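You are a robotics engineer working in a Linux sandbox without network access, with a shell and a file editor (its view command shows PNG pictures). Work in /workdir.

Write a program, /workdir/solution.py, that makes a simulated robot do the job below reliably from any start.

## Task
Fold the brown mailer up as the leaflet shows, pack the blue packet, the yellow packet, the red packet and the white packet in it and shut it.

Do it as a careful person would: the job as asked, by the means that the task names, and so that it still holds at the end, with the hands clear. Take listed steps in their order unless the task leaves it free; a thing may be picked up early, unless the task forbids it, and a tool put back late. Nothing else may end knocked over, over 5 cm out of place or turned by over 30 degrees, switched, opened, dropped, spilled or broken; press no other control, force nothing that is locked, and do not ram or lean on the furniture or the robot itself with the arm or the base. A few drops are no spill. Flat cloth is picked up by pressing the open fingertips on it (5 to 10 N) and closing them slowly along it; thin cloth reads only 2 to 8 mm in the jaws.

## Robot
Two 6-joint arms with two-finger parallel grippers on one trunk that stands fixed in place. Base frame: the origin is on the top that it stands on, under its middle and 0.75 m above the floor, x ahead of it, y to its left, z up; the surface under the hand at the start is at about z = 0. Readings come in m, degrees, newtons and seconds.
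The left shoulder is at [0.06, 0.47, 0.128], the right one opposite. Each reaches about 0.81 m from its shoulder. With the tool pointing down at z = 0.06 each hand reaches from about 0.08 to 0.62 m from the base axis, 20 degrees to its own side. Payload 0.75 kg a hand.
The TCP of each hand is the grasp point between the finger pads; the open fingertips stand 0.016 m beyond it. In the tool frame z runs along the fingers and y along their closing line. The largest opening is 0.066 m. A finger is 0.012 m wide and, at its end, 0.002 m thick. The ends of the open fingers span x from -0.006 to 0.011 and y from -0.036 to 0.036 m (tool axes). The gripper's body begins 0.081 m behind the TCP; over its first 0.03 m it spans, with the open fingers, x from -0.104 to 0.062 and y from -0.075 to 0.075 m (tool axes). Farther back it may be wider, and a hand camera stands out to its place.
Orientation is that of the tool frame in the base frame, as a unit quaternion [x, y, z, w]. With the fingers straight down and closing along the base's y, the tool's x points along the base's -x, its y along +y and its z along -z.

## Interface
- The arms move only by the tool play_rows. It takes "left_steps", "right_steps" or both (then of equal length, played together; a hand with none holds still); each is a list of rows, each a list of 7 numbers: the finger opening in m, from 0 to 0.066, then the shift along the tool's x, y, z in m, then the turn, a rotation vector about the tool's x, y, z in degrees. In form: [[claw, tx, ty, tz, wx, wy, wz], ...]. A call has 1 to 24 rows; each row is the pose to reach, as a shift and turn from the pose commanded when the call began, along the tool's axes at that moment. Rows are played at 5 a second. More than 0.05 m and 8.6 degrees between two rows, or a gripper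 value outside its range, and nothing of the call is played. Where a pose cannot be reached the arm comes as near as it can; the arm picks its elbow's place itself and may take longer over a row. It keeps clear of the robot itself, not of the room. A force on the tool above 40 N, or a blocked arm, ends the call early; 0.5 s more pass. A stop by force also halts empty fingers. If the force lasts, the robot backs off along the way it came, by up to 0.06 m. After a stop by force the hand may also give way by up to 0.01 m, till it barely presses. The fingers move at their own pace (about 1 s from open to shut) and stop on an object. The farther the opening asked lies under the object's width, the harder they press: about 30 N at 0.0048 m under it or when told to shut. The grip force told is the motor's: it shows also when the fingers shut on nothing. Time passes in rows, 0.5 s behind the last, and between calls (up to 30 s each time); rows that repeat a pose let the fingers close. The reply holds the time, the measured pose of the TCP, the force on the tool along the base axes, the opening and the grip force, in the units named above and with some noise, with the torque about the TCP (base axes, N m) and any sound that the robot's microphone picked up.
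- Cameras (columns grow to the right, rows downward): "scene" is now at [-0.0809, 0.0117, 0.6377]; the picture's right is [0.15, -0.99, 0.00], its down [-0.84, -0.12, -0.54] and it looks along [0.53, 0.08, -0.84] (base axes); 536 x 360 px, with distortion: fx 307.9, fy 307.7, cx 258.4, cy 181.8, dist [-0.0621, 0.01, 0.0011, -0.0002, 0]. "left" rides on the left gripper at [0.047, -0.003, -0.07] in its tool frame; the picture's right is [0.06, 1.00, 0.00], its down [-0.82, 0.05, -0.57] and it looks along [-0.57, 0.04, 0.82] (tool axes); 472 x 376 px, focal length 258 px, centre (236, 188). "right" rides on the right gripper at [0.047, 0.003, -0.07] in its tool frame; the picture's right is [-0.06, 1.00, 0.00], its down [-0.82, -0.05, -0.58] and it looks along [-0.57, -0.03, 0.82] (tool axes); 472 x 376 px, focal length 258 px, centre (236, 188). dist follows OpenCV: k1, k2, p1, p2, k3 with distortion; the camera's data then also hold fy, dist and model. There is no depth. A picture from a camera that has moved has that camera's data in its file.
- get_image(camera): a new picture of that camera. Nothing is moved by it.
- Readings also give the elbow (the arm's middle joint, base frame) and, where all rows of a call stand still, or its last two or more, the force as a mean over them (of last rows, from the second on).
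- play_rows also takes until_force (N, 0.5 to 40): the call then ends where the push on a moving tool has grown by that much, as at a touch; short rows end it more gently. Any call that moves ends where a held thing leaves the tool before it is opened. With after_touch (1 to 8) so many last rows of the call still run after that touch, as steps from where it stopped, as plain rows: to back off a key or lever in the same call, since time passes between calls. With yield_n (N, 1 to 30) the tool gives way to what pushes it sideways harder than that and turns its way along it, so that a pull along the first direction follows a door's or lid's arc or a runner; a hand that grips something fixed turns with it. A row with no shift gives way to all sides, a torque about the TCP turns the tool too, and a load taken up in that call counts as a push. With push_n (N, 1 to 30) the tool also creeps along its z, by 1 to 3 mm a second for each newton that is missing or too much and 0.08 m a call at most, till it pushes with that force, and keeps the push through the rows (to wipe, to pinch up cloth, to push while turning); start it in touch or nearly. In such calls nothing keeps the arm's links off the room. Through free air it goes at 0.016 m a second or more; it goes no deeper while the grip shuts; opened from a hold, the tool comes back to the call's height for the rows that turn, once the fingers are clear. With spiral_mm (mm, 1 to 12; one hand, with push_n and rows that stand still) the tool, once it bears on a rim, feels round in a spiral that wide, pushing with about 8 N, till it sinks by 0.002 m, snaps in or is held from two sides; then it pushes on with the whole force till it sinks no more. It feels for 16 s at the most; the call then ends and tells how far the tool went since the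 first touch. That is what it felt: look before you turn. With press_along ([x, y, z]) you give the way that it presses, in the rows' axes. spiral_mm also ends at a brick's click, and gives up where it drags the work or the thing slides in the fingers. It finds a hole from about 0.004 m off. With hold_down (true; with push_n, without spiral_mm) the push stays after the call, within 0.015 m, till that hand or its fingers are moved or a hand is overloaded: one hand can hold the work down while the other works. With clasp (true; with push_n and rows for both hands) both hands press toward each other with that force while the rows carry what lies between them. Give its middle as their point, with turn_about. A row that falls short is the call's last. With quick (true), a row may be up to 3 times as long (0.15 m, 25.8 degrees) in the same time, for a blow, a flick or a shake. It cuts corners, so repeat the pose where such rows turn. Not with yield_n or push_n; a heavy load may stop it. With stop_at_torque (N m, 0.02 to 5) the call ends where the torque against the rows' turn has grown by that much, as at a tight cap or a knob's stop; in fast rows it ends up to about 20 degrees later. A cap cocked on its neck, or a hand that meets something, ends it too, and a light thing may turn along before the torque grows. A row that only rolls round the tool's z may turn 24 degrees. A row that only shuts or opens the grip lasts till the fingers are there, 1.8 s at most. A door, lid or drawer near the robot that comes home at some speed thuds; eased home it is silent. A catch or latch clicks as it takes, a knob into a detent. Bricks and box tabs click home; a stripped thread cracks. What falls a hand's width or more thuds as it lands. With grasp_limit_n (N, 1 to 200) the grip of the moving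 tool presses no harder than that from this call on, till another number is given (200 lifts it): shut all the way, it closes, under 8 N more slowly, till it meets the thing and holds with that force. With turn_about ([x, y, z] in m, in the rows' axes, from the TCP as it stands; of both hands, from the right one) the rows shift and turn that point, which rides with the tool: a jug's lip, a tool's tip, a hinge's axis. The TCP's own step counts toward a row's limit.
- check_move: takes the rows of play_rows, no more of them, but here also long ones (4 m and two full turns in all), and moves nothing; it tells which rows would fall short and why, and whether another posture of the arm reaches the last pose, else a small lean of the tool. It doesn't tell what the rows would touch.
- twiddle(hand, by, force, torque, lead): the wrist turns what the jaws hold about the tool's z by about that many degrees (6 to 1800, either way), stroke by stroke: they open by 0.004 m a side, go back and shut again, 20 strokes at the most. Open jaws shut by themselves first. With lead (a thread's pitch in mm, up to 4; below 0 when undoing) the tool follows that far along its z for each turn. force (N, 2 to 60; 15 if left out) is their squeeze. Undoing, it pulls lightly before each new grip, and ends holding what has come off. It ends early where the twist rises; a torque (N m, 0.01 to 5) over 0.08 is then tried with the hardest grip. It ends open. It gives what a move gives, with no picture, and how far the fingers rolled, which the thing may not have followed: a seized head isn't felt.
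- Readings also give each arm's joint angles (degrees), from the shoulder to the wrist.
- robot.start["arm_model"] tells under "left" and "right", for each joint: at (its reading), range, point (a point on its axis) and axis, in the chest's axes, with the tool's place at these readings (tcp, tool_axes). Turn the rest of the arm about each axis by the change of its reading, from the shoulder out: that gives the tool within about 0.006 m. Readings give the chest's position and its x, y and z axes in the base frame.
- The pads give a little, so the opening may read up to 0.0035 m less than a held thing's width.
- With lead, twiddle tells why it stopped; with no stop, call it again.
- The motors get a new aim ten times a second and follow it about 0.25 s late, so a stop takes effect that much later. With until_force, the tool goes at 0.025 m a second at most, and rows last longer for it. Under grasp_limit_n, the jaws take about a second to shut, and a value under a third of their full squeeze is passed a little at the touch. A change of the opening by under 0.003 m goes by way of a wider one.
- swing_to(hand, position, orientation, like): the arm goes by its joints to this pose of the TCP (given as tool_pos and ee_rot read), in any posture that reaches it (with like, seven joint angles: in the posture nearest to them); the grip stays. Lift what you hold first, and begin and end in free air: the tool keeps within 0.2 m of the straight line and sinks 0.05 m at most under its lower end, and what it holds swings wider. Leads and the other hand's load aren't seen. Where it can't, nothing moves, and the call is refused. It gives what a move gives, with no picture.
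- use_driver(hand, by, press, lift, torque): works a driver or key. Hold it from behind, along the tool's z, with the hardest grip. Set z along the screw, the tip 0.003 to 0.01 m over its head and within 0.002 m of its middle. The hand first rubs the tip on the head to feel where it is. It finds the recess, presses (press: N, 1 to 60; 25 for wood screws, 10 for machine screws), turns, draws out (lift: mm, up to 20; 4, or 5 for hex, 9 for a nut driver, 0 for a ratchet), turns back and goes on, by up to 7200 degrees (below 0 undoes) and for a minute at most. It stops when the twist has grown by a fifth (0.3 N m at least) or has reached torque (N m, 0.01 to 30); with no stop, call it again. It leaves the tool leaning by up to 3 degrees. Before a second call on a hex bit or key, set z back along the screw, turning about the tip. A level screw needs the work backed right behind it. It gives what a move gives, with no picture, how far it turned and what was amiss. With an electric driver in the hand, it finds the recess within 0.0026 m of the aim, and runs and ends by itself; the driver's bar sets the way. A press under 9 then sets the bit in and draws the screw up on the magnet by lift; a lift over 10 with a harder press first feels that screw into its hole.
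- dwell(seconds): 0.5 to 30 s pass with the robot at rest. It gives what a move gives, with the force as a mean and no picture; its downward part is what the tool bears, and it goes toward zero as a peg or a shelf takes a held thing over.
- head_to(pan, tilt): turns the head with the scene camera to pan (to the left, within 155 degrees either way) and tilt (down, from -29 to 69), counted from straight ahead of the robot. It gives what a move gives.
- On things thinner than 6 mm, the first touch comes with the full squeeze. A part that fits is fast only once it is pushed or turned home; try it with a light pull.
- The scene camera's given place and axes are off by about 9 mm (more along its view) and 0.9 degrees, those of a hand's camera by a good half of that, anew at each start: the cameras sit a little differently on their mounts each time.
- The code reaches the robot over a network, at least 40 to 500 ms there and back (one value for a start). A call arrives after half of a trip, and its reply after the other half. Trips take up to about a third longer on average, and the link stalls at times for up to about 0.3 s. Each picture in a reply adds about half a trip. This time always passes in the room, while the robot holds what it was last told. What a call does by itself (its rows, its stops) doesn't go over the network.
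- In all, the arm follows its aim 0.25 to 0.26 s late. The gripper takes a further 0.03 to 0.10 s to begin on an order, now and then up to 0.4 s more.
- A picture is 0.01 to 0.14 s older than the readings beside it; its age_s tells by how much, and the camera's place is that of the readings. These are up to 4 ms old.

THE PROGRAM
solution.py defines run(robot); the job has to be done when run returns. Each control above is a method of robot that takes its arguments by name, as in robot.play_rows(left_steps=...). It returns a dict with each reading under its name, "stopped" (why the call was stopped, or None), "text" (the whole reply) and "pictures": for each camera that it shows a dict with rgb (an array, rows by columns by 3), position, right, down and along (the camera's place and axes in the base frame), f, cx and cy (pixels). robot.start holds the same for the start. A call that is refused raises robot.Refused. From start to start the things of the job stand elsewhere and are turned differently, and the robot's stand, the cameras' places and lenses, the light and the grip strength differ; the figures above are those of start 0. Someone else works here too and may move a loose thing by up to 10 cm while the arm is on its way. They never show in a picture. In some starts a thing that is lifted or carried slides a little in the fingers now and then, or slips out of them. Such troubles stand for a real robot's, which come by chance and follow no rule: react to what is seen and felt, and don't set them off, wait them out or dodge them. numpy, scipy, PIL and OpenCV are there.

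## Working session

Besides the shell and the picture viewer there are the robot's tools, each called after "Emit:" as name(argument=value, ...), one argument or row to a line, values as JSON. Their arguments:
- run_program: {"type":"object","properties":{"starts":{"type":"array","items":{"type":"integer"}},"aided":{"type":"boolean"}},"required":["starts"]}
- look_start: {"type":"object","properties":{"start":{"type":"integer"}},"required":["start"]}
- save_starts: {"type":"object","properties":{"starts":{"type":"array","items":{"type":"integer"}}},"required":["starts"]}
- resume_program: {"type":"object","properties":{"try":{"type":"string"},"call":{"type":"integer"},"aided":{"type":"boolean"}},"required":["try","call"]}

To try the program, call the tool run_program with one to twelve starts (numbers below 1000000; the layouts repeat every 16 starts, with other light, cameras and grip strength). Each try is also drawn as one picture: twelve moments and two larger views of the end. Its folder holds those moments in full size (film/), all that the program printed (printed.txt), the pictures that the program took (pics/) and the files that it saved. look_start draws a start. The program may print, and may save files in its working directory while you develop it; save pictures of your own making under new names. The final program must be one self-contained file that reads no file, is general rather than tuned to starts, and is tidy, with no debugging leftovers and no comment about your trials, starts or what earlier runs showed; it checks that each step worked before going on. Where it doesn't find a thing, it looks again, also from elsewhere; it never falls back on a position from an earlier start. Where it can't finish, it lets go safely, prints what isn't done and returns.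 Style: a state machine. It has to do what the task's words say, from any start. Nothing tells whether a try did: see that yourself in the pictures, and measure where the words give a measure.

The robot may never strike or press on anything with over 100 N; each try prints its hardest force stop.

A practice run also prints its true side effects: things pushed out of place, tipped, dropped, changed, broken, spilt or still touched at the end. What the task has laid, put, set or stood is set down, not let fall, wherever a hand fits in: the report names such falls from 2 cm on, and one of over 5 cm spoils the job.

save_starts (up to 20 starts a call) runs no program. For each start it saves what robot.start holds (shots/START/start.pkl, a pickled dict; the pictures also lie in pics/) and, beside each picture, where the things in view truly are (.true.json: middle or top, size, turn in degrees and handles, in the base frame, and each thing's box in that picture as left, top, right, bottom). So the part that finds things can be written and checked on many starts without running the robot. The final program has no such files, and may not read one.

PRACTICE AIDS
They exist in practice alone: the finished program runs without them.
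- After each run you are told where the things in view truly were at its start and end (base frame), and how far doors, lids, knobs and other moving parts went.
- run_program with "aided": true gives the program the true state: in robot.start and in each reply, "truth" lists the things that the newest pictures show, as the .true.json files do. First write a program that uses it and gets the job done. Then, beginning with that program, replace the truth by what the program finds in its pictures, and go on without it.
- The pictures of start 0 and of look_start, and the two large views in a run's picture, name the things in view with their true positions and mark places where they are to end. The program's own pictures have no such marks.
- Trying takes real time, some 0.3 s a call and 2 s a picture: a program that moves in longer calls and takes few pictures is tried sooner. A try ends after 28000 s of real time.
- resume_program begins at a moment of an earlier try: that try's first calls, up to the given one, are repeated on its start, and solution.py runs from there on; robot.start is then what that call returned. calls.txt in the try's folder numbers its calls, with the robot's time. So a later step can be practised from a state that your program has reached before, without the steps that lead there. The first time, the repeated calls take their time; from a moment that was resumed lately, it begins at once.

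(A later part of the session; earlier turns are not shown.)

```bash
cd /workdir && cat src/a_arm.py src/b_model.py
```

```text
import itertools
from collections import namedtuple

import cv2
import numpy as np
from scipy.optimize import least_squares
from scipy.spatial.transform import Rotation

# ---------------------------------------------------------------- geometry
# Lengths are in mm and angles in degrees; a frame is a 4 x 4 matrix.

HANDS = ('left', 'right')
X, Y, Z = np.eye(3)


def sin(a):
    return np.sin(np.radians(a))


def cos(a):
    return np.cos(np.radians(a))


def heading(v):
    return float(np.degrees(np.arctan2(v[1], v[0])))


def wrap(a, period=360):
    return (a + period / 2) % period - period / 2


def unit(v):
    return v / (np.linalg.norm(v, axis=-1, keepdims=True) + 1e-12)


def frame(shift=(0, 0, 0), turn=(0, 0, 0)):
    T = np.eye(4)
    T[:3, :3] = cv2.Rodrigues(np.radians(np.array(turn, float)))[0]
    T[:3, 3] = shift
    return T


def rot(axis, angle):
    return frame(turn=axis * angle)


def flat(x, y, yaw):
    return frame((x, y, 0), Z * yaw)


def inv(T):
    return np.linalg.inv(T)


def at(T, points):
    return np.asarray(points, float) @ T[:3, :3].T + T[:3, 3]


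def turn_of(T):
    return Rotation.from_matrix(T[:3, :3]).as_rotvec(degrees=True)


def blend(A, B, t):
    T = A @ frame(turn=turn_of(inv(A) @ B) * t)
    T[:3, 3] = A[:3, 3] + (B[:3, 3] - A[:3, 3]) * t
    return T


# ---------------------------------------------------------------- arms

UPPER_ARM, FOREARM, WRIST_TO_TIP, TCP_TO_TIP, ELBOW_CRANK = 305.9, 300.0, 215.7, 16.0, 11.22
SHOULDER = {'left': np.array([60, 470, 128.]), 'right': np.array([60, -470, 128.])}
MIRROR = {'left': np.array([-1, 1, 1, -1, 1, -1]), 'right': np.ones(6)}
STIFFNESS = np.array([1150, 5000, 4500, 1300, 1800, 400.])  # N mm per degree
OPEN, SHUT = 66.0, 1.0

# A pose is that of the point midway between the fingertips; push is the force to exert there.
Step = namedtuple('Step', 'pose gap push', defaults=(None, (0, 0, 0)))


def links(hand, q):
    """Frames after each joint; the last one is that of the fingertips."""
    waist = frame(SHOULDER[hand], Z * q[0])
    upper = waist @ rot(Y, q[1] + ELBOW_CRANK)
    fore = upper @ frame(Z * UPPER_ARM, Y * (q[2] - ELBOW_CRANK - 90))
    roll = fore @ frame(X * FOREARM, X * q[3])
    pitch = roll @ rot(Y, q[4])
    return waist, upper, fore, roll, pitch, pitch @ frame(X * WRIST_TO_TIP, X * q[5]) @ rot(Y, 90)


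def forward(hand, q):
    return links(hand, q)[-1]


def inverse(hand, T):
    """Joint angles for a pose, elbow up and wrist bent down; None beyond reach."""
    w = at(T, -Z * WRIST_TO_TIP) - SHOULDER[hand]
    a, b, d = UPPER_ARM, FOREARM, np.linalg.norm(w)
    if d > a + b - 0.5:
        return None
    lean = np.arctan2(np.hypot(w[0], w[1]), w[2]) - np.arccos((a * a + d * d - b * b) / (2 * a * d))
    shoulder = np.degrees(lean) - ELBOW_CRANK
    elbow = 180 + ELBOW_CRANK - np.degrees(np.arccos((a * a + b * b - d * d) / (2 * a * b)))
    W = (rot(Z, heading(w)) @ rot(Y, shoulder + elbow - 90)).T @ T @ rot(Y, -90)
    wrist = np.arctan2(W[1, 0], -W[2, 0]), np.arccos(np.clip(W[0, 0], -1, 1)), np.arctan2(W[0, 1], W[0, 2])
    return np.array([heading(w), shoulder, elbow, *np.degrees(wrist)])


def joint_axes(hand, q):
    """Each joint's axis, and the fingertips' velocity per radian of it."""
    frames = links(hand, q)
    axes = np.array([F[:3, k] for F, k in zip(frames, (2, 1, 1, 0, 1, 2))])
    return axes, np.cross(axes, frames[-1][:3, 3] - [F[:3, 3] for F in frames])


def droop(hand, q, way):
    """How far each joint rests from its aim, by gravity and by friction against the way it moves."""
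    axes, _ = joint_axes(hand, q)
    tool = axes @ np.cross(axes[5], -Z)
    upper, fore = sin(q[1] + ELBOW_CRANK), cos(q[1] + q[2] - 90)
    rising = np.array([-.14, -.78 + .28 * upper + .87 * fore, -.49 + .58 * fore + .05 * tool[2],
                       -.18 + .51 * tool[3], -.23 + .17 * tool[4], -.24])
    falling = np.array([.14, .27 + 1.45 * upper + .8 * fore + .29 * tool[1], .03 + .98 * fore + .09 * tool[2],
                        .18 + .51 * tool[3], .23 + .17 * tool[4], .24])
    return (rising + falling) / 2 + way * (rising - falling) / 2


def rows_between(A, B, stride, twist):
    change = inv(A) @ B
    return int(max(np.linalg.norm(change[:3, 3]) / stride, np.linalg.norm(turn_of(change)) / twist)) + 1


class Trouble(Exception):
    """A step did not work out."""


class Arm:
    """One arm: its calibration, where it is, and the pose that the robot was last told."""

    def __init__(self, hand, reply):
        self.hand = hand
        self.offsets, self.shift, self.mount_error = np.zeros(6), np.zeros(3), np.zeros(6)
        self.read(reply)
        self.gap = min(self.width + 0.1, OPEN)
        self.mount = inv(self.reported) @ camera_frame(reply['pictures'][hand])
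        self.resync()

    def read(self, reply):
        h = self.hand
        self.reported = frame(1000 * np.array(reply[h + '_tool_pos']),
                              Rotation.from_quat(reply[h + '_ee_rot']).as_rotvec(degrees=True)) @ frame(Z * TCP_TO_TIP)
        self.q = np.delete(reply[h + '_joint angles'], 2) * MIRROR[h]
        rest = self.reported[:3, 3] - forward(h, self.q)[:3, 3]
        self.q += np.degrees(np.linalg.pinv(joint_axes(h, self.q)[1].T) @ rest)
        self.force = np.array(reply.get(h + '_mean force', reply[h + '_force']))
        self.width = 1000 * reply[h + '_grip_width']

    def resync(self):
        self.told, self.way = self.reported, np.zeros(6)
        self.goal, self.goal_q, self.push = self.pose, self.q.copy(), np.zeros(3)

    def true_pose(self, q):
        return frame(self.shift) @ forward(self.hand, q + self.offsets)

    def joints_for(self, pose):
        q = inverse(self.hand, frame(-self.shift) @ pose)
        return None if q is None else q - self.offsets

    def reaches(self, pose):
        q = self.joints_for(pose)
        return q is not None and np.all(q > [-170, -100, 32, -170, 12, -168]) and np.all(q < [170, 67, 168, 170, 122, 168])

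    @property
    def pose(self):
        return self.true_pose(self.q)

    @property
    def tip(self):
        return self.pose[:3, 3]

    @property
    def camera(self):
        return self.pose @ self.mount @ frame(self.mount_error[:3], self.mount_error[3:])

    def calibrate(self, values):
        self.offsets, self.shift, self.mount_error = values[:6], values[6:9], values[9:]
        self.goal = self.true_pose(self.goal_q)

    def way_to(self, pose):
        """Poses on a straight line to the given one that turn the way the wrist can."""
        q = self.joints_for(pose)
        if q is None:
            raise Trouble(f'the {self.hand} hand cannot reach {np.round(pose[:3, 3])}')
        leans, rolls = [], []
        for T, joints in ((self.goal, self.goal_q), (pose, q)):
            leans.append(unit(np.cross(T[:3, 2], Z)) * np.degrees(np.arccos(np.clip(-T[2, 2], -1, 1))))
            near = joints[0] - joints[3] - joints[5]
            rolls.append(near + wrap(heading(-(frame(turn=-leans[-1]) @ T)[:3, 0]) - near))
        return [frame(point, tilt) @ lean(roll, 0) for point, tilt, roll in
                zip(*(np.linspace(*ends, 4)[1:] for ends in ((self.goal[:3, 3], pose[:3, 3]), leans, rolls)))]

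    def subdivide(self, steps, stride, twist):
        """The path through the steps, cut into rows."""
        rows, last = [], Step(self.goal, self.gap, self.push)
        for step in steps:
            step = step if isinstance(step, Step) else Step(step)
            step = Step(last.pose if step.pose is None else step.pose,
                        last.gap if step.gap is None else step.gap, np.array(step.push, float))
            n = max(rows_between(last.pose, step.pose, stride, twist),
                    abs(step.gap - last.gap) / 14, np.linalg.norm(step.push - last.push) / 8)
            for t in np.linspace(0, 1, int(np.ceil(n)) + 1)[1:]:
                rows.append(Step(blend(last.pose, step.pose, t), last.gap + (step.gap - last.gap) * t,
                                 last.push + (step.push - last.push) * t))
            last = step
        return rows

    def aim(self, step):
        """The pose to tell the robot so that the fingertips truly get to the step."""
        q = self.joints_for(step.pose)
        if q is None:
            raise Trouble(f'the {self.hand} hand cannot reach {np.round(step.pose[:3, 3])}')
        self.way = np.clip(self.way + (q - self.goal_q) / 0.1, -1, 1)
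        self.goal, self.gap, self.push, self.goal_q = *step, q
        strain = joint_axes(self.hand, q)[1] @ step.push / STIFFNESS
        return forward(self.hand, q - droop(self.hand, q, self.way) + strain)

    def row(self, aim, gap):
        tcp = frame(-Z * TCP_TO_TIP)
        change = inv(self.told @ tcp) @ aim @ tcp
        return [float(v) for v in (np.clip(gap, 0, OPEN) / 1000, *change[:3, 3] / 1000, *turn_of(change))]


def camera_frame(picture):
    T = frame(1000 * np.array(picture['position']))
    T[:3, :3] = Rotation.from_matrix(np.column_stack([picture[k] for k in ('right', 'down', 'along')])).as_matrix()
    return T


class Rig:
    """The robot, driven in true fingertip poses."""

    def __init__(self, robot):
        self.robot = robot
        self.left, self.right = (Arm(h, robot.start) for h in HANDS)
        self.arms = {'left': self.left, 'right': self.right}
        self.head_error = np.zeros(6)
        self.heard = ''

    def take(self, reply):
        for arm in self.arms.values():
            arm.read(reply)
        self.heard += reply['text']

    def swing(self, arm, pose):
        """Goes to the pose by the joints, which also ends any doubt about what the robot was told."""
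        arm.told = arm.aim(Step(pose, arm.gap, np.zeros(3)))
        self.take(self.robot.swing_to(hand=arm.hand, position=(at(arm.told, -Z * TCP_TO_TIP) / 1000).tolist(),
                                      orientation=Rotation.from_matrix(arm.told[:3, :3]).as_quat().tolist()))

    def move(self, arm, *steps, **options):
        return self.play({arm: steps}, **options)

    def play(self, paths, speed=130, twist=6.0, **options):
        """Moves the arms along their paths together."""
        steps = [arm.subdivide(path, speed / 5, twist) for arm, path in paths.items()]
        rows, last = [], [arm.told for arm in paths]
        for k in range(max(map(len, steps))):
            now = [path[min(k, len(path) - 1)] for path in steps]
            aims = [arm.aim(step) for arm, step in zip(paths, now)]
            parts = max(rows_between(a, b, 46, 8.4) for a, b in zip(last, aims))
            rows += [[(blend(a, b, (i + 1) / parts), step.gap) for a, b, step in zip(last, aims, now)] for i in range(parts)]
            last = aims
        for first in range(0, len(rows), 24):
            call = dict(zip(paths, zip(*rows[first:first + 24])))
            reply = self.robot.play_rows(**{arm.hand + '_steps': [arm.row(*r) for r in call[arm]] for arm in paths}, **options)
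            self.take(reply)
            for arm in paths:
                arm.told = call[arm][-1][0]
            if reply['stopped'] or 'out of reach' in reply['text']:
                for arm in paths:
                    arm.resync()
                raise Trouble(reply['stopped'] or 'a pose was out of reach')

    def look(self, camera):
        picture = self.robot.get_image(camera=camera)['pictures'][camera]
        if camera == 'scene':
            return View(picture, camera_frame(picture) @ frame(self.head_error[:3], self.head_error[3:]))
        arm = self.arms[camera]
        return View(picture, arm.camera, arm)


def lean(azimuth, tilt, roll=0):
    """Fingers pointing down, then tilted toward the azimuth; with no roll they close along a level line."""
    return rot(Z, azimuth) @ rot(Y, 180 - tilt) @ rot(Z, roll)


def grip(point, turn, across=0):
    """The pose that has the point at the fingertips, so far along their closing line."""
    return frame(point) @ turn @ frame((-3, -across, 0))


# ---------------------------------------------------------------- the mailer
# Its frame: origin under the middle of the floor, x to the right wall, y to the lid.
# side is 1 for its right and -1 for its left; end is 1 for its back and -1 for its front.

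CARD = 3.0
Panel = namedtuple('Panel', 'parent pivot axis outline')


def mailer_panels():
    def both(half):
        return half + [(-x, y) for x, y in half[::-1]]

    panels = {
        'floor': Panel(None, None, None, both([(108, -66.5), (108, 66.5)])),
        'front': Panel('floor', -66.5 * Y, -X, both([(4, -119), (9, -123), (11, -129.3), (104, -129.3), (104, -66.5)])),
        'back': Panel('floor', 66.5 * Y, X, both([(104, 66.5), (104, 129.4)])),
        'lid': Panel('back', 129.4 * Y, X, both([(96.8, 129.4), (96.8, 259)])),
        'flap': Panel('lid', 259 * Y, X, both([(93, 259), (93, 298), (87.7, 310.7), (75, 316)]))}
    ear = [(104.7, 69.5), (167.5, 73), (167.5, 114), (143, 126), (104.7, 128)]
    for side in (1, -1):
        for name, parent, outline in (
                ('front ear', 'front', [(x, -y) for x, y in ear]), ('back ear', 'back', ear),
                ('outer', 'floor', [(108, -67.5), (171, -67.5), (171, 67.5), (108, 67.5)]),
                ('top', ('outer', side), [(171, -64.2), (177.7, -64), (177.7, 64), (171, 64.2)]),
                ('inner', ('top', side), [(177.7, -64), (239, -61.3), (239, 61.3), (177.7, 64)]),
                ('wing', 'lid', [(96.8, 134), (114, 140), (132, 156), (152, 188), (152, 235), (96.8, 252.5)])):
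            panels[name, side] = Panel(parent, side * outline[0][0] * X, -side * Y, [(side * x, y) for x, y in outline])
    return panels


PANELS = mailer_panels()


def panel_frames(box, angles):
    """For each panel, the frame that takes its points in the flat blank to where they are."""
    frames = {'floor': box}
    for name, panel in list(PANELS.items())[1:]:
        pivot = panel.pivot + Z * CARD / 2
        frames[name] = frames[panel.parent] @ frame(pivot, panel.axis * angles.get(name, 0)) @ frame(-pivot)
    return frames
```

```bash
cd /workdir && cat src/c_moves.py src/d_fold.py
```

```text
# ---------------------------------------------------------------- plain moves

SPREAD_PLACE = flat(125, 195, -70)   # where the flat blank fits between the arms' feet and the leaflet
BOX_PLACE = flat(254, 70, -90)       # where both hands reach it
REST = {'left': grip((290, 430, 200), lean(-20, 0)), 'right': grip((260, -250, 200), lean(45, 0))}
SURVEY_POSES = {
    'left': [((240, 330, 170), -60, 0, 0), ((290, 280, 130), -130, 14, -30), ((330, 230, 150), 180, 12, -25),
             ((250, 150, 110), -60, 22, -45), ((230, 230, 140), 40, 14, 0), ((200, 300, 100), -10, 18, 0)],
    'right': [((230, -20, 170), 75, 22, 0), ((260, 50, 120), 105, 20, -35), ((190, 20, 90), 70, 5, -35),
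              ((250, -10, 110), 45, 18, 45), ((220, 110, 110), 75, 35, 15)]}


def raised(pose, height):
    return frame(Z * height) @ pose


def above(pose, level):
    return raised(pose, max(level - pose[2, 3], 0))


def survey_arms(rig, survey, hands=HANDS):
    """Calibrates the arms by pictures of the flat blank from several sides."""
    for hand in hands:
        arm, views = rig.arms[hand], []
        for point, *turn in SURVEY_POSES[hand]:
            rig.move(arm, grip(point, lean(*turn)), speed=220, twist=8)
            views.append(rig.look(hand))
            if survey.add(views[-1], 60 if survey.count(arm) < 2 else 0) and survey.count(arm) < 4:
                survey.solve()
        rig.move(arm, REST[hand], speed=220, twist=8)
    return survey.solve()


def feel_down(rig, arm, pose):
    """Lowers the fingertips until they bear on something; returns how far above the pose that is."""
    rig.move(arm, raised(pose, 1), speed=40)
    for depth in range(1, 11, 2):
        before = arm.tip[2]
        if arm.force[2] < 14:
            rig.move(arm, raised(pose, -depth))
        if before - arm.tip[2] < 1:
            return arm.tip[2] - pose[2, 3]
    raise Trouble('the fingertips found nothing to bear on')


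def travel(rig, arm, pose, gap=None, level=0):
    """Goes up to the level and then straight to the pose."""
    if arm.goal[2, 3] < level - 1:
        rig.move(arm, above(arm.goal, level), speed=200)
    rig.move(arm, *[Step(p, gap) for p in arm.way_to(pose)], speed=220, twist=8)


def hover(rig, arm, pose, gap, level):
    """Goes up to the level, across, and down to just above the pose."""
    travel(rig, arm, above(pose, level), gap, level)
    rig.move(arm, raised(pose, 10), speed=200)


def press(rig, arm, pose, level=60, force=24):
    """Sets the shut fingertips down at the pose and leaves them pressing there."""
    hover(rig, arm, pose, SHUT, level)
    feel_down(rig, arm, pose)
    for _ in range(5):
        if arm.force[2] > force - 3:
            return
        rig.move(arm, Step(None, None, arm.push - Z * min(force - arm.force[2], 12) * 0.8))


def withdraw(rig, arm, distance, gap=None):
    """Backs out along the fingers."""
    rig.move(arm, Step(None, gap), Step(None), arm.goal @ frame(-Z * distance))


def tool(side, point, azimuth, tilt, housing, across=0):
    """A pose at the mailer's right side or its mirror image: the fingers lean to the azimuth, and the gripper's
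    large housing stands out toward the heading given for it."""
    mirror = 0 if side > 0 else 180
    return grip(np.multiply(point, (side, 1, 1)), lean(mirror + side * azimuth, tilt, side * (azimuth - housing)), side * across)


# ---------------------------------------------------------------- folding
# side is 1 for the mailer's right and -1 for its left; end is 1 for its back and -1 for its front.

SLOT, WALL_CREASE, EAR_CREASE, EAR = 101.4, 66.5, 104.7, 62.8


def crease_moment(angle, length):
    """N mm that a fresh crease puts up against being folded that far."""
    return 0.0167 * length * (min(angle, 15.5 + 0.447 * angle) + 9.7)


class FloorGrip:
    """A hand that pinches the floor between the two slots on one side of it."""

    def __init__(self, rig, arm, box, side):
        self.rig, self.arm, self.box = rig, arm, box
        self.hold = frame((side * SLOT - 4, 0, CARD)) @ lean(0, 30) @ frame(-X * 8.4)
        hover(rig, arm, box @ self.hold, OPEN, 70)
        self.hold = raised(self.hold, feel_down(rig, arm, box @ self.hold))
        rig.move(arm, Step(box @ flat(18, 0, 0) @ self.hold, None, 5 * box[:3, 0] - 8 * Z), speed=30)
        rig.move(arm, Step(None, None, -8 * Z), *[Step(None, 38, -8 * Z)] * 4)
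        self.hold = frame((side * SLOT + 4, 0, 0)) @ lean(0, 30) @ frame(-X * 8.4)
        self.hold[2, 3] = arm.tip[2]
        self.box = box @ flat(10, 0, 0)
        show(rig, 'pinch', arm)

    def slide(self, goal):
        self.rig.move(self.arm, *[raised(blend(self.box, goal, t) @ self.hold, 2) for t in np.linspace(0, 1, 6)], speed=80, twist=3)
        self.box = goal
        show(self.rig, 'slid', self.arm)

    def lift(self, height):
        return Step(raised(self.box @ self.hold, height))

    def bear(self, force=14):
        return Step(self.box @ self.hold, None, -Z * force)

    def release(self):
        self.rig.move(self.arm, self.lift(0), Step(None, 54), Step(None), Step(None), self.lift(40))


def wall_frame(end, angle):
    return frame((0, end * WALL_CREASE, CARD / 2), Z * (90 - 90 * end)) @ rot(X, angle)


def ear_grip(box, end, angle, reach=12, load=1.0, down=0):
    """Holding the right ear of a wall that stands at the angle, from the right and above."""
    wall, pitch, lever = wall_frame(end, angle), 50 - 22 * sin(angle) ** 2 if end > 0 else 64, 38
    back = wall_frame(end, angle if end > 0 else 22)[:3, :3].T @ (cos(pitch), 0, sin(pitch))
    across = unit(np.cross(back, Y))
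    turn = np.eye(4)
    turn[:3, :3] = np.column_stack([np.cross(back, across), across, -back])
    wall = box @ wall
    return Step(wall @ grip((end * EAR_CREASE, lever, 0) + reach * unit(back * (1, 0, 1)), turn), None,
                wall[:3, 2] * load * crease_moment(angle, 208) / lever - down * (wall[:3, 1] if angle > 90 else Z))


class FlapGrip:
    """A hand that holds the mailer by the top of its upright lid."""

    def __init__(self, rig, side, box, angle=90):
        self.rig, self.arm, self.side, self.box = rig, hand_at(rig, side), side, box
        self.hold = wall_frame(1, angle) @ rot(X, -90) @ tool(side, (35, 0, 226), 180, 35, 180)
        travel(rig, self.arm, box @ self.hold @ frame(-Z * 70), OPEN, 280)
        rig.move(self.arm, box @ self.hold, Step(None, 0), Step(None), Step(None))
        show(rig, 'flap', self.arm)

    def lift(self, height):
        """Tips the mailer over the edge on this hand's side, so that the other side rises."""
        edge = self.side * 240 * X
        return Step(self.box @ frame(edge, Y * self.side * height / 6) @ frame(-edge) @ self.hold)

    def carry(self, goal):
        self.rig.move(self.arm, raised(self.box @ self.hold, 12), raised(goal @ self.hold, 12), goal @ self.hold, speed=90, twist=3)
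        self.box = goal

    def release(self):
        self.rig.move(self.arm, Step(None, 40))
        withdraw(self.rig, self.arm, 70)


def take_ear(rig, lifter, end, height, gap):
    arm, box, wait = rig.right, lifter.box, Step(None)

    def scoop(reach, z):
        return box @ grip((EAR_CREASE + reach, end * (WALL_CREASE + 34), z), lean(180, 33 + 7 * end, 90 * end), -end * gap / 2)

    low = 3 + height / 7
    hover(rig, arm, scoop(EAR + 10, low), gap, 60)
    rig.play({lifter.arm: [lifter.lift(height)], arm: [scoop(EAR + 10, low)]}, speed=30); show(rig, 'lifted', arm)
    rig.move(arm, scoop(EAR - 14, low))


def grasp_ear(rig, box, end):
    rig.move(rig.right, ear_grip(box, end, 0, 40).pose, Step(None, 14), ear_grip(box, end, 0).pose, Step(None, 0), Step(None), Step(None), speed=60)
    show(rig, 'grasp', rig.right)


def roll_wall(rig, box, end, start, stop, **more):
    angles = np.linspace(start, stop, int(abs(stop - start) / 12) + 2)
    rig.move(rig.right, *[ear_grip(box, end, a, **more) for a in angles], twist=5)
    show(rig, 'roll', rig.right)


def let_ear_go(rig, box, end):
    roll_wall(rig, box, end, 140, 76, load=0)
    withdraw(rig, rig.right, 75, 24)


def hand_at(rig, side):
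    return rig.right if side > 0 else rig.left


def hold_floor(rig, box, side, u=55):
    press(rig, hand_at(rig, side), box @ tool(side, (u, -6, CARD), 180, 25, -90), 110)


def fold_ear(rig, box, side, end, wall):
    def stylus(angle):
        radius, azimuth, tilt = (np.interp(angle, (-10, 70, 145), values) for values in ((56, 45, 44), (188, 165, 110), (30 + 8 * end, 20, 15)))
        reach = (EAR_CREASE, 23, 0) + at(rot(Y, -angle), (radius, 0, -6))
        return box @ tool(side, at(wall_frame(1, wall), reach) * (1, end, 1), end * azimuth, tilt, -112 - 23 * end)

    arm = hand_at(rig, side)
    start = stylus(-26)
    travel(rig, arm, start @ frame(-Z * 100), SHUT, 100)
    rig.move(arm, start, *[stylus(a) for a in np.linspace(0, 146, 11)]); show(rig, 'ear', arm)
    rig.move(arm, *[stylus(a) for a in (125, 100, 75)], stylus(55), stylus(55) @ frame(-Z * 85))


def raise_front(rig, box):
    arm = rig.right

    def pad(v, z, angle=0):
        push = wall_frame(-1, angle)[:3, 2] * crease_moment(angle, 208) / 52 * (angle > 0)
        return Step(box @ frame((62, v, z), Y * 14) @ tool(1, (0, 0, 0), 90, 13, 180, OPEN / 2), OPEN, box[:3, :3] @ push)

    hover(rig, arm, pad(-136, 8).pose, OPEN, 90)
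    rig.move(arm, pad(-136, 8), pad(-116, 8), speed=40); show(rig, 'under', arm)
    rig.move(arm, *[pad(*at(wall_frame(-1, a), (0, 50, -CARD))[1:], a) for a in np.linspace(30, 146, 10)]); show(rig, 'over', arm)
    rig.move(arm, *[pad(*at(wall_frame(-1, a), (0, 50, -CARD))[1:]) for a in (125, 100, 75, 55)], pad(-105, 100))


def flap_finger(box, side, u, z, tilt, gap):
    """The hand at a side wall, placed by the tip of its upper finger."""
    return Step(box @ tool(side, (u, -4, z), 180, tilt, -90, -gap / 2), gap)


def get_under_side(rig, lifter, side):
    arm = hand_at(rig, side)
    outside, under = (lifter.box @ tool(side, (u, -4, 8), 180, 38, -90, OPEN / 2) for u in (252, 220))
    hover(rig, arm, outside, OPEN, 110)
    rig.play({lifter.arm: [lifter.lift(27)], arm: [outside]}, speed=30); show(rig, 'lifted', arm)
    rig.move(arm, under)


ROLL_OVER = [(205, 36, 42, SHUT), (165, 72, 50, 20), (120, 94, 55, 55), (80, 88, 55, 55), (70, 70, 30, 48), (70, 52, 0, 42),
             (80, 36, 0, 32), (92, 27, 0, 19)]


def hold_front(rig, box, angle):
    def astride(a, push=0):
        return Step(box @ frame((0, -WALL_CREASE, CARD / 2), X * (90 - a)) @ tool(-1, (60, 0, 26), 180, 20, 180), None, -Z * push)

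    arm = rig.left
    travel(rig, arm, astride(angle).pose @ frame(-Z * 70), 50, 110)
    rig.move(arm, astride(angle), Step(None, 0), Step(None), Step(None))
    rig.move(arm, *[astride(a, 4 + (a - angle) / (91 - angle) * 9) for a in np.linspace(angle, 91, 4)], twist=4)
    show(rig, 'front held', arm)


def roll_side(rig, box, side):
    arm = hand_at(rig, side)
    path = [(220, 8, 38, SHUT)] + ROLL_OVER
    for k, p in enumerate(path):
        rig.move(arm, flap_finger(box, side, *p), speed=80, twist=4)
        if k > 1: show(rig, 'side', arm)
        if k in (3, 4, 6, 8): rig.look('scene')
```

```bash
cd /workdir && cat src/y_dev.py src/e_pack.py; for i in 9 10 11 12 13 14; do echo "--- e$i"; cat ex/e$i.py; done; cat dry.py plan.py mk.sh out.sh tr.py end.sh crop.py last.sh
```

```text
import pickle, sys, os, traceback
np.set_printoptions(suppress=True, precision=1, linewidth=200)
class Logged:
    def __init__(s, robot):
        s._r = robot; s.start = s.last = robot.start; s.Refused = robot.Refused; s.log = [('start', {}, robot.start)]; s.said = s.extra = 0
        if 'left' not in s.start.get('pictures', {}) or 'left_tool_pos' not in s.start:
            s.extra = 4; s.start = dict(robot.dwell(seconds=0.5)); s.start['pictures'] = {c: robot.get_image(camera=c)['pictures'][c] for c in ('left', 'right', 'scene')}
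    def __getattr__(s, n):
        def f(**kw):
            r = getattr(s._r, n)(**kw); s.log.append((n, kw, r)); s.last = r
            if r.get('stopped'): print('STOP', len(s.log) - 1, r['stopped'])
            for w in ('out of reach', 'click', 'thud'):
                if w in r['text'] and n != 'check_move' and s.said < 8: s.said += w == 'out of reach'; print('TEXT', len(s.log) - 1, [l[:200] for l in r['text'].split('\n') if w in l])
            return r
        return f
    def save(s): pickle.dump(s.log, open('log.pkl', 'wb'))
def angles(r):
    o = []
    for t in r.get('truth', []):
        if t['name'] == 'brown mailer': o.append('M%d,%d,%d/%d/%d' % (*[round(1000 * c) for c in t['centre']], t['yaw'], t['tilt']))
        elif 'now' in t and abs(t['now']) > 0.5: o.append(''.join(w[0] for w in t['name'].split()[2:]) + '=%g' % t['now'])
    return ' '.join(sorted(o))
def show(rig, tag, *arms):
    print(len(rig.robot.log) - 1, tag, *[f'{a.hand[0]} e{a.tip - a.goal[:3, 3]} F{a.force} w{a.width:.1f}' for a in arms], angles(rig.robot.last))
def known(rig):
    rig.left.calibrate(np.r_[0.35, 0.25, -0.35, -3, -1.2, -0.5, 0, -0.6, 0, np.zeros(6)])
    rig.right.calibrate(np.r_[-0.45, 0, 0.4, -2.4, 2.15, 1.5, 0.3, 0.6, 0.5, np.zeros(6)])
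    for a in rig.arms.values(): rig.swing(a, a.pose)
    return flat(143.2, 213.1, -96.1)
def run(robot):
    L = Logged(robot); sys.stdout = open('out.txt', 'w', buffering=1)
    try: main(L)
    except Exception as e: print('EXC', repr(e), [(f.name, f.lineno) for f in traceback.extract_tb(e.__traceback__)][1:])
    finally: L.save()
def start_no(): return int(os.getcwd().split('start')[-1].split('_')[0])
def variant(): return start_no() // 16
def ang(robot, name): return ([t['now'] for t in robot.last.get('truth', []) if t['name'] == 'brown mailer ' + name] + [None])[0]
def true_thing(robot, name):
    for n, kw, r in robot.log[::-1]:
        for t in r.get('truth', []):
            if t['name'] == name: return flat(1000 * t['centre'][0], 1000 * t['centre'][1], t['yaw'])
def xyz(T): return np.r_[T[:2, 3], heading(T[:3, 0])]
def save_state(rig, name, **more):
    d = {h: {k: v for k, v in a.__dict__.items()} for h, a in rig.arms.items()}
    more['call'] = len(rig.robot.log) - 1 + rig.robot.extra; pickle.dump((d, rig.head_error, more), open(name + '.st', 'wb')); print('STATE', name, 'call', more['call'])
def load_state(rig, path):
    d, rig.head_error, more = pickle.load(open('/workdir/runs/' + path + '.st', 'rb'))
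    for h, a in rig.arms.items(): a.__dict__.update(d[h])
    rig.robot.extra += more.get('call', 47)
    return more
def peek(rig, tag):
    rig.look('scene'); show(rig, tag); return true_box(rig.robot)
def true_box(robot):
    if len(robot.log) < 2: robot.get_image(camera="scene")
    return true_thing(robot, 'brown mailer')
def park0(rig):
    for a, b in ((flat(277, -32, -87), flat(380, -280, -87)), (flat(112, -126, -33), flat(190, -310, 0))):
        pick(rig, rig.right, a); put(rig, rig.right, b)
    rig.move(rig.right, REST['right'])


# ---------------------------------------------------------------- packets

PACKET = np.array([65, 42, 16.])


def packet_grip(arm, place):
    """Astride a packet's width, turned the way that suits the wrist and leaning out where it is far."""
    outward = place[:3, 3] - SHOULDER[arm.hand]
    along = heading(outward) + wrap(heading(place[:3, 0]) - heading(outward), 180)
    tilt = np.clip((np.hypot(*outward[:2]) - 500) / 4, 0, 30)
    return grip(place[:3, 3] + 4 * Z, lean(along, tilt))


def pick(rig, arm, place):
    pose = packet_grip(arm, place)
    hover(rig, arm, raised(pose, 20), OPEN, 110)
    rig.move(arm, pose, Step(None, 34), Step(None), Step(None), raised(pose, 40))


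def put(rig, arm, place):
    pose = packet_grip(arm, place)
    hover(rig, arm, pose, None, 110)
    rig.move(arm, pose, Step(None, 54), Step(None), raised(pose, 80))
--- e9
def main(robot):
    rig = Rig(robot); L, R = rig.left, rig.right; box = known(rig); robot.head_to(pan=25, tilt=60); park0(rig); save_state(rig, "parked")
    f = FloorGrip(rig, L, box, 1); f.slide(SPREAD_PLACE); box = f.box
    take_ear(rig, f, 1, 18); rig.move(L, f.bear(9)); grasp_ear(rig, box, 1)
    roll_wall(rig, box, 1, 0, 62); save_state(rig, 'half', hold=f.hold)
    roll_wall(rig, box, 1, 62, 45, load=0); f.release(); peek(rig, 'released')
    press(rig, L, box @ tool(-1, (-35, -50, CARD), 110, 25, -90)); show(rig, 'hold', L)
    roll_wall(rig, box, 1, 45, 125, down=5); peek(rig, '125')
    rig.move(L, Step(None), box @ tool(-1, (-20, -130, 60), 110, 15, -90), box @ tool(-1, (130, -220, 150), 110, 0, -90))
    roll_wall(rig, box, 1, 125, 178, down=3); peek(rig, '178')
    let_ear_go(rig, box, 1); box = peek(rig, 'free'); save_state(rig, 'free', box=box)
    g = FlapGrip(rig, -1, box); g.carry(BOX_PLACE); peek(rig, 'carried'); save_state(rig, 'carried', hold=g.hold)
--- e10
def main(robot):
    rig = Rig(robot); L, R = rig.left, rig.right; st = load_state(rig, '029_start0/half')
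    f = FloorGrip.__new__(FloorGrip); f.rig, f.arm, f.box, f.hold = rig, L, SPREAD_PLACE, st['hold']; box = f.box
    roll_wall(rig, box, 1, 62, 45, load=0); f.release()
    press(rig, L, box @ tool(-1, (-35, -50, CARD), 110, 25, -70))
    roll_wall(rig, box, 1, 45, 125, down=8)
    rig.move(L, Step(None), box @ tool(-1, (-10, -125, 60), 110, 15, -70), box @ tool(-1, (130, -220, 150), 110, 0, -90))
    roll_wall(rig, box, 1, 125, 146, down=8); peek(rig, '145')
    let_ear_go(rig, box, 1); rig.move(R, REST['right']); box = peek(rig, 'free'); save_state(rig, 'free', box=box)
    g = FlapGrip(rig, -1, box, 73); g.carry(BOX_PLACE); box = peek(rig, 'carried'); save_state(rig, 'carried', hold=g.hold)
    take_ear(rig, g, -1, 22); g.release(); box = peek(rig, 'scooped')
    press(rig, L, box @ tool(-1, (-25, 15, CARD), 180, 25, -90)); grasp_ear(rig, box, -1)
    roll_wall(rig, box, -1, 0, 60); roll_wall(rig, box, -1, 60, 146, down=6); peek(rig, '145'); let_ear_go(rig, box, -1)
    box = peek(rig, 'walls'); save_state(rig, 'walls', box=box)
--- e11
def main(robot):
    rig = Rig(robot); L, R = rig.left, rig.right; st = load_state(rig, '030_start0/carried')
    g = FlapGrip.__new__(FlapGrip); g.rig, g.arm, g.box, g.hold = rig, L, BOX_PLACE, st['hold']; box = g.box
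    take_ear(rig, g, -1, 28); g.release(); box = peek(rig, 'scooped')
    press(rig, L, box @ tool(-1, (-25, 15, CARD), 180, 25, -90)); grasp_ear(rig, box, -1)
    roll_wall(rig, box, -1, 0, 60); roll_wall(rig, box, -1, 60, 152, down=6); peek(rig, '145'); let_ear_go(rig, box, -1)
    box = peek(rig, 'walls'); save_state(rig, 'walls', box=box)
    for side in (1, -1):
        hold_floor(rig, box, -side)
        for end in (1, -1): fold_ear(rig, box, side, end, 73); peek(rig, 'ear')
        a = hand_at(rig, -side); withdraw(rig, a, 110); rig.move(a, box @ tool(-side, (200, 0, 120), 180, 20, -90))
    box = peek(rig, 'ears'); save_state(rig, 'ears', box=box)
--- e12
def main(robot):
    rig = Rig(robot); L, R = rig.left, rig.right; st = load_state(rig, '030_start0/carried')
    g = FlapGrip.__new__(FlapGrip); g.rig, g.arm, g.box, g.hold, g.side = rig, L, flat(245, 70, -90), st['hold'], -1; g.carry(BOX_PLACE); box = g.box
    take_ear(rig, g, -1, 32, OPEN); g.release(); box = peek(rig, 'scooped')
    press(rig, L, box @ tool(-1, (35, 15, CARD), 180, 25, -90), 110); box = peek(rig, 'held'); grasp_ear(rig, box, -1)
    roll_wall(rig, box, -1, 0, 58); roll_wall(rig, box, -1, 58, 28, load=0); withdraw(rig, R, 75, 24); peek(rig, 'ajar')
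    raise_front(rig, box)
    box = peek(rig, 'walls'); save_state(rig, 'walls', box=box)
    if (ang(robot, 'front wall') or 90) < 50: return
    for side in (1, -1):
        hold_floor(rig, box, -side)
        for end in (-1, 1): fold_ear(rig, box, side, end, 71); peek(rig, 'ear')
        a = hand_at(rig, -side); withdraw(rig, a, 110); rig.move(a, box @ tool(-side, (200, 0, 120), 180, 20, -90))
    box = peek(rig, 'ears'); save_state(rig, 'ears', box=box)
--- e13
def main(robot):
    rig = Rig(robot); L, R = rig.left, rig.right; box = load_state(rig, '036_start0/walls')['box']; arm = R
    for u, force, gap in ((30, 10, -5), (30, 6, -5)):
        box = true_box(robot); pose = box @ tool(1, (u, -129.3, 0), 90, 10, 180, OPEN / 2); inward = box[:3, 1]
        def pad(advance, rise, push=0):
            return Step(frame(inward * advance + Z * rise) @ pose, OPEN, inward * push)
        hover(rig, arm, pad(gap, 0).pose, OPEN, 60)
        mat = feel_down(rig, arm, pad(gap, 0).pose)
        rig.move(arm, pad(gap, mat - 2), pad(0, mat - 2, force), pad(0, mat - 2, force), speed=20)
        for z in ((0, 2, 4, 5, 6, 7, 8, 9, 10, 12, 14, 17) if force == 10 else (0, 3, 6, 7, 8, 9, 10, 12)):
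            rig.move(arm, pad(0, mat + z, force)); e = arm.tip - pose[:3, 3]
            print('%d: adv %.1f z %.1f fw %s |' % (z, e @ inward, e[2] - mat, ang(robot, 'front wall')), end=' ')
            if z == 0 and u == 26: rig.look('right')
            if e @ inward > 8: break
        print(); rig.move(arm, pad(-8, 20), speed=40)
--- e14
def main(robot):
    rig = Rig(robot); L, R = rig.left, rig.right; box = load_state(rig, '040_start0/walls')['box']
    for side in (1, -1):
        hold_floor(rig, box, -side)
        for end in (-1, 1): fold_ear(rig, box, side, end, 69 if end > 0 else 50); peek(rig, 'ear')
        a = hand_at(rig, -side); withdraw(rig, a, 110); rig.move(a, box @ tool(-side, (200, 0, 120), 180, 20, -90))
    box = peek(rig, 'ears'); save_state(rig, 'ears', box=box)
    g = FlapGrip(rig, -1, box, 67); get_under_side(rig, g, 1); g.release(); box = peek(rig, 'under'); save_state(rig, 'under', box=box)
    hold_front(rig, box, 45); box = peek(rig, 'held'); save_state(rig, 'held', box=box)
    roll_side(rig, box, 1)
# dry.py ex/eN.py : run an experiment against a fake rig, report joint ranges and clearances per call
import sys
exec(open('/workdir/plan.py').read()); exec(open('/workdir/src/y_dev.py').read())
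import inspect
def pts(a,T,gap): return at(T,np.vstack(list(shape(gap).values())))
def fake_play(self, paths, speed=130, twist=6.0, **o):
    from scipy.spatial import cKDTree
    steps={a:a.subdivide(p,speed/5,twist) for a,p in paths.items()}; msg={}
    for k in range(max(map(len,steps.values()))):
        for a,p in steps.items():
            st=p[min(k,len(p)-1)]; q0=a.goal_q.copy(); a.aim(st); a.q=a.goal_q.copy(); a.width=max(st.gap,2.5); a.force=np.array([0,0,30.]); P=pts(a,st.pose,st.gap)
            if not a.reaches(st.pose): msg[a.hand+' limit']=a.q.round()
            if np.abs(a.q-q0).max()>25: msg[a.hand+' jump']=a.q.round()
            for n,v,lim in (('pole',np.hypot(*P[:,:2].T).min(),60),('leaflet',(393+.45*P[:,2]-P[:,0]+1e3*(P[:,1]>185)+1e3*(P[:,2]>290)).min(),5),('low',min(at(st.pose,b)[:,2].min() for b in BODY.values()),12)):
                if v<lim: msg[a.hand+' '+n]=min(round(v),msg.get(a.hand+' '+n,99))
        d=cKDTree(pts(0,self.left.goal,self.left.gap)).query(pts(0,self.right.goal,self.right.gap))[0].min()
        if d<22: msg['hands']=min(round(d),msg.get('hands',99))
    if msg: print([(f.function,f.lineno) for f in inspect.stack()[1:-1] if f.function!='move'],msg)
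Rig.play=fake_play
def fake_swing(self,a,p): a.aim(Step(p,a.gap,np.zeros(3))); a.q=a.goal_q.copy()
Rig.swing=fake_swing; Rig.look=lambda s,c:None
class FR:
    start=shot(0); last={}; log=[]; extra=0
    def __getattr__(s,n): return lambda **k:None
def show(*a): pass
def save_state(*a,**k): pass
def peek(rig,tag): return BOX_PLACE if tag=='carried' else inspect.stack()[1].frame.f_locals.get('box')
exec(open(sys.argv[1]).read()); main(FR())
exec(open('/workdir/dev.py').read())
def boxpts(x,y,z,n=3): return np.array(list(itertools.product(*[np.linspace(*a,max(2,int(abs(a[1]-a[0])/9)+1)) for a in (x,y,z)])))
BODY={'rail':boxpts((-22,25),(-75,75),(-97,-112)),'motor':boxpts((-35,12),(-28,28),(-112,-215)),'small':boxpts((40,62),(-10,10),(-78,-100)),'big':boxpts((-104,-60),(-22,22),(-105,-145))}
def shape(gap):
    f=[(x,s*(gap/2+t*w),-z) for z,a,b,w in [(8,-7,13,4),(16,-8,14,6),(30,-11,17,10),(45,-15,21,15),(60,-18,24,20),(75,-17,22,25),(90,-15,20,25)] for x in (a,(a+b)/2,b) for s in(-1,1) for t in (0,1)]
    return dict(BODY,finger=np.array(f))
def joints(hand,poses,tag=''):
    P=[]; poses=[p.pose if isinstance(p,Step) else p for p in poses]; poses=[p for p in poses if p is not None]
    for a,b in zip(poses,poses[1:]+poses[-1:]): P+=[blend(a,b,t) for t in np.linspace(0,1,rows_between(a,b,15,4)+1)[:-1]]
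    Q=[inverse(hand,p) for p in P]
    if any(q is None for q in Q): print(tag,'UNREACHABLE',sum(q is None for q in Q),len(Q))
    Q=np.array([q for q in Q if q is not None])
    if not len(Q): return P
    low={k:min(at(p,v)[:,2].min() for p in P) for k,v in BODY.items()}; allp=np.vstack([at(p,v) for p in P for v in BODY.values()])
    print(tag,'q',' '.join('%d..%d'%(a,b) for a,b in zip(Q.min(0),Q.max(0))),'jump %d'%np.abs(np.diff(np.vstack([Q,Q[-1]]),axis=0)).max(),'low',min(low,key=low.get),round(min(low.values())),'pole %d'%np.hypot(*allp[:,:2].T).min(),'leaflet %d'%(393+.36*allp[:,2]-allp[:,0]+1e3*(allp[:,1]>175)).min())
    return P
def felt(hand,pose,d):
    q=inverse(hand,pose); ax,J=joint_axes(hand,q); J=np.c_[J,ax]
    w=np.sign(np.linalg.solve(J.T,np.r_[d,0,0,0])); tau=(droop(hand,q,0*w)-droop(hand,q,w))*STIFFNESS
    C=(J[:,:3].T/STIFFNESS)@J[:,:3]*np.pi/180
    return f'q2 {q[2]:.0f} fr {np.linalg.solve(J,tau)[:3]} k {d@np.linalg.solve(C,d):.1f}/{1/(d@C@d):.1f}'
def dense(gap):
    f=[(x,s*(gap/2+t*w),-z) for z in np.arange(0,91,4.) for a,b,w in [[np.interp(z,[0,16,30,45,60,75,90],v) for v in ([-4,-8,-11,-15,-18,-17,-15],[11,14,17,21,24,22,20],[2,6,10,15,20,25,25])]] for x in np.linspace(a,b,6) for s in(-1,1) for t in (0,.5,1)]
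    return dict(BODY,finger=np.array(f))
def near(T,gap,box,angles,lim=12):
    F=panel_frames(box,angles); out={}
    for part,P in dense(gap).items():
        for n,p in PANELS.items():
            l=at(inv(F[n])@T,P); l=l[np.abs(l[:,2]-1.5)<lim+2]
            if not len(l): continue
            o=np.float32(p.outline); d=np.array([max(0,-cv2.pointPolygonTest(o,(float(x),float(y)),True)) for x,y in l[:,:2]])
            d=np.hypot(d,np.maximum(np.abs(l[:,2]-1.5)-1.5,0)).min()
            if d<lim: out[part+':'+(n if isinstance(n,str) else n[0]+' RL'[n[1]])]=round(d)
    return out
def both(**k): return {(n.replace('_',' '),s):v for n,v in k.items() for s in (1,-1)}
#!/bin/bash
export LC_ALL=C
# mk.sh exp.py : solution.py = sources + dev logger + experiment
cat src/[a-y]*.py $1 > solution.py; python3 -m py_compile solution.py
#!/bin/bash
N=$(ls runs | tail -1 | cut -c1-3); for d in $(ls -d runs/${N}_* | sort -t t -k3 -n); do echo "== $d"; if [ -n "$1" ]; then grep -E "$1" $d/out.txt; else cat $d/out.txt; fi | tail -n ${2:-400} | cut -c1-${3:-220}; done; date
import sys
exec(open('/workdir/dev.py').read())
# tr.py RUN call... : true part centres, forces and opening at those calls of the run's own log
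L=load(sys.argv[1])
for k in map(int,sys.argv[2:]):
    n,kw,r=L[k]
    print(k,n,'t',r.get('time_s'),*[f"{h[0]} {np.array(r[h+'_tool_pos'])*1000} F{r[h+'_force']} w{r[h+'_grip_width']*1000:.1f} g{r[h+'_grip_force']}" for h in HANDS if h+'_force' in r])
    print('   ',' '.join((''.join(w[0] for w in t['name'].split()[2:]) or 'M')+':%d,%d,%d'%tuple(round(1000*c) for c in t['centre'])+('/%g'%t['now'] if 'now' in t else '') for t in r.get('truth',[]) if 'mailer' in t['name'] and 'centre' in t))
#!/bin/bash
# the two large end views of the newest run -> v/m.png
R=${1:-$(ls -d runs/* | tail -1)}; python3 -c "
from PIL import Image
import glob
fs=sorted(glob.glob('$R/film/*'))
i=Image.open('$R/film.png').convert('RGB'); i.crop((0,600,1280,1000)).resize((960,300)).point(lambda v:int(255*(v/255)**.7)).save('v/m.png'); print(fs[-3:])"
import sys,glob
from PIL import Image,ImageDraw
# crop.py x0 y0 x1 y1 scale cols [skip] [run] : crops of the newest run's scene pictures
a=sys.argv[1:]; b=[int(x) for x in a[:4]]; sc=float(a[4]); cols=int(a[5]); skip=int(a[6]) if len(a)>6 else 0
r=sorted(glob.glob('runs/'+(a[7] if len(a)>7 else '')+'*'))[-1]; fs=sorted(glob.glob(r+'/pics/*_scene.png'))[skip:]
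W,H=int((b[2]-b[0])*sc),int((b[3]-b[1])*sc); o=Image.new('RGB',(W*min(cols,len(fs)),H*((len(fs)+cols-1)//cols)))
for k,f in enumerate(fs):
    i=Image.open(f).convert('RGB').crop(b).resize((W,H),Image.LANCZOS).point(lambda v:int(255*(v/255)**.75)); ImageDraw.Draw(i).text((2,2),f[-13:-10],fill=(255,255,0)); o.paste(i,(k%cols*W,k//cols*H))
o.save('v/m.png')
#!/bin/bash
# last.sh cols scale [skip] : montage of the newest run's pictures
R=$(ls -d runs/* | tail -1); rm -f v/m.png; python3 mont.py v/m.png ${1:-4} ${2:-0.8} $(ls $R/pics/*.png | tail -n +${3:-4}); date; echo $R
```

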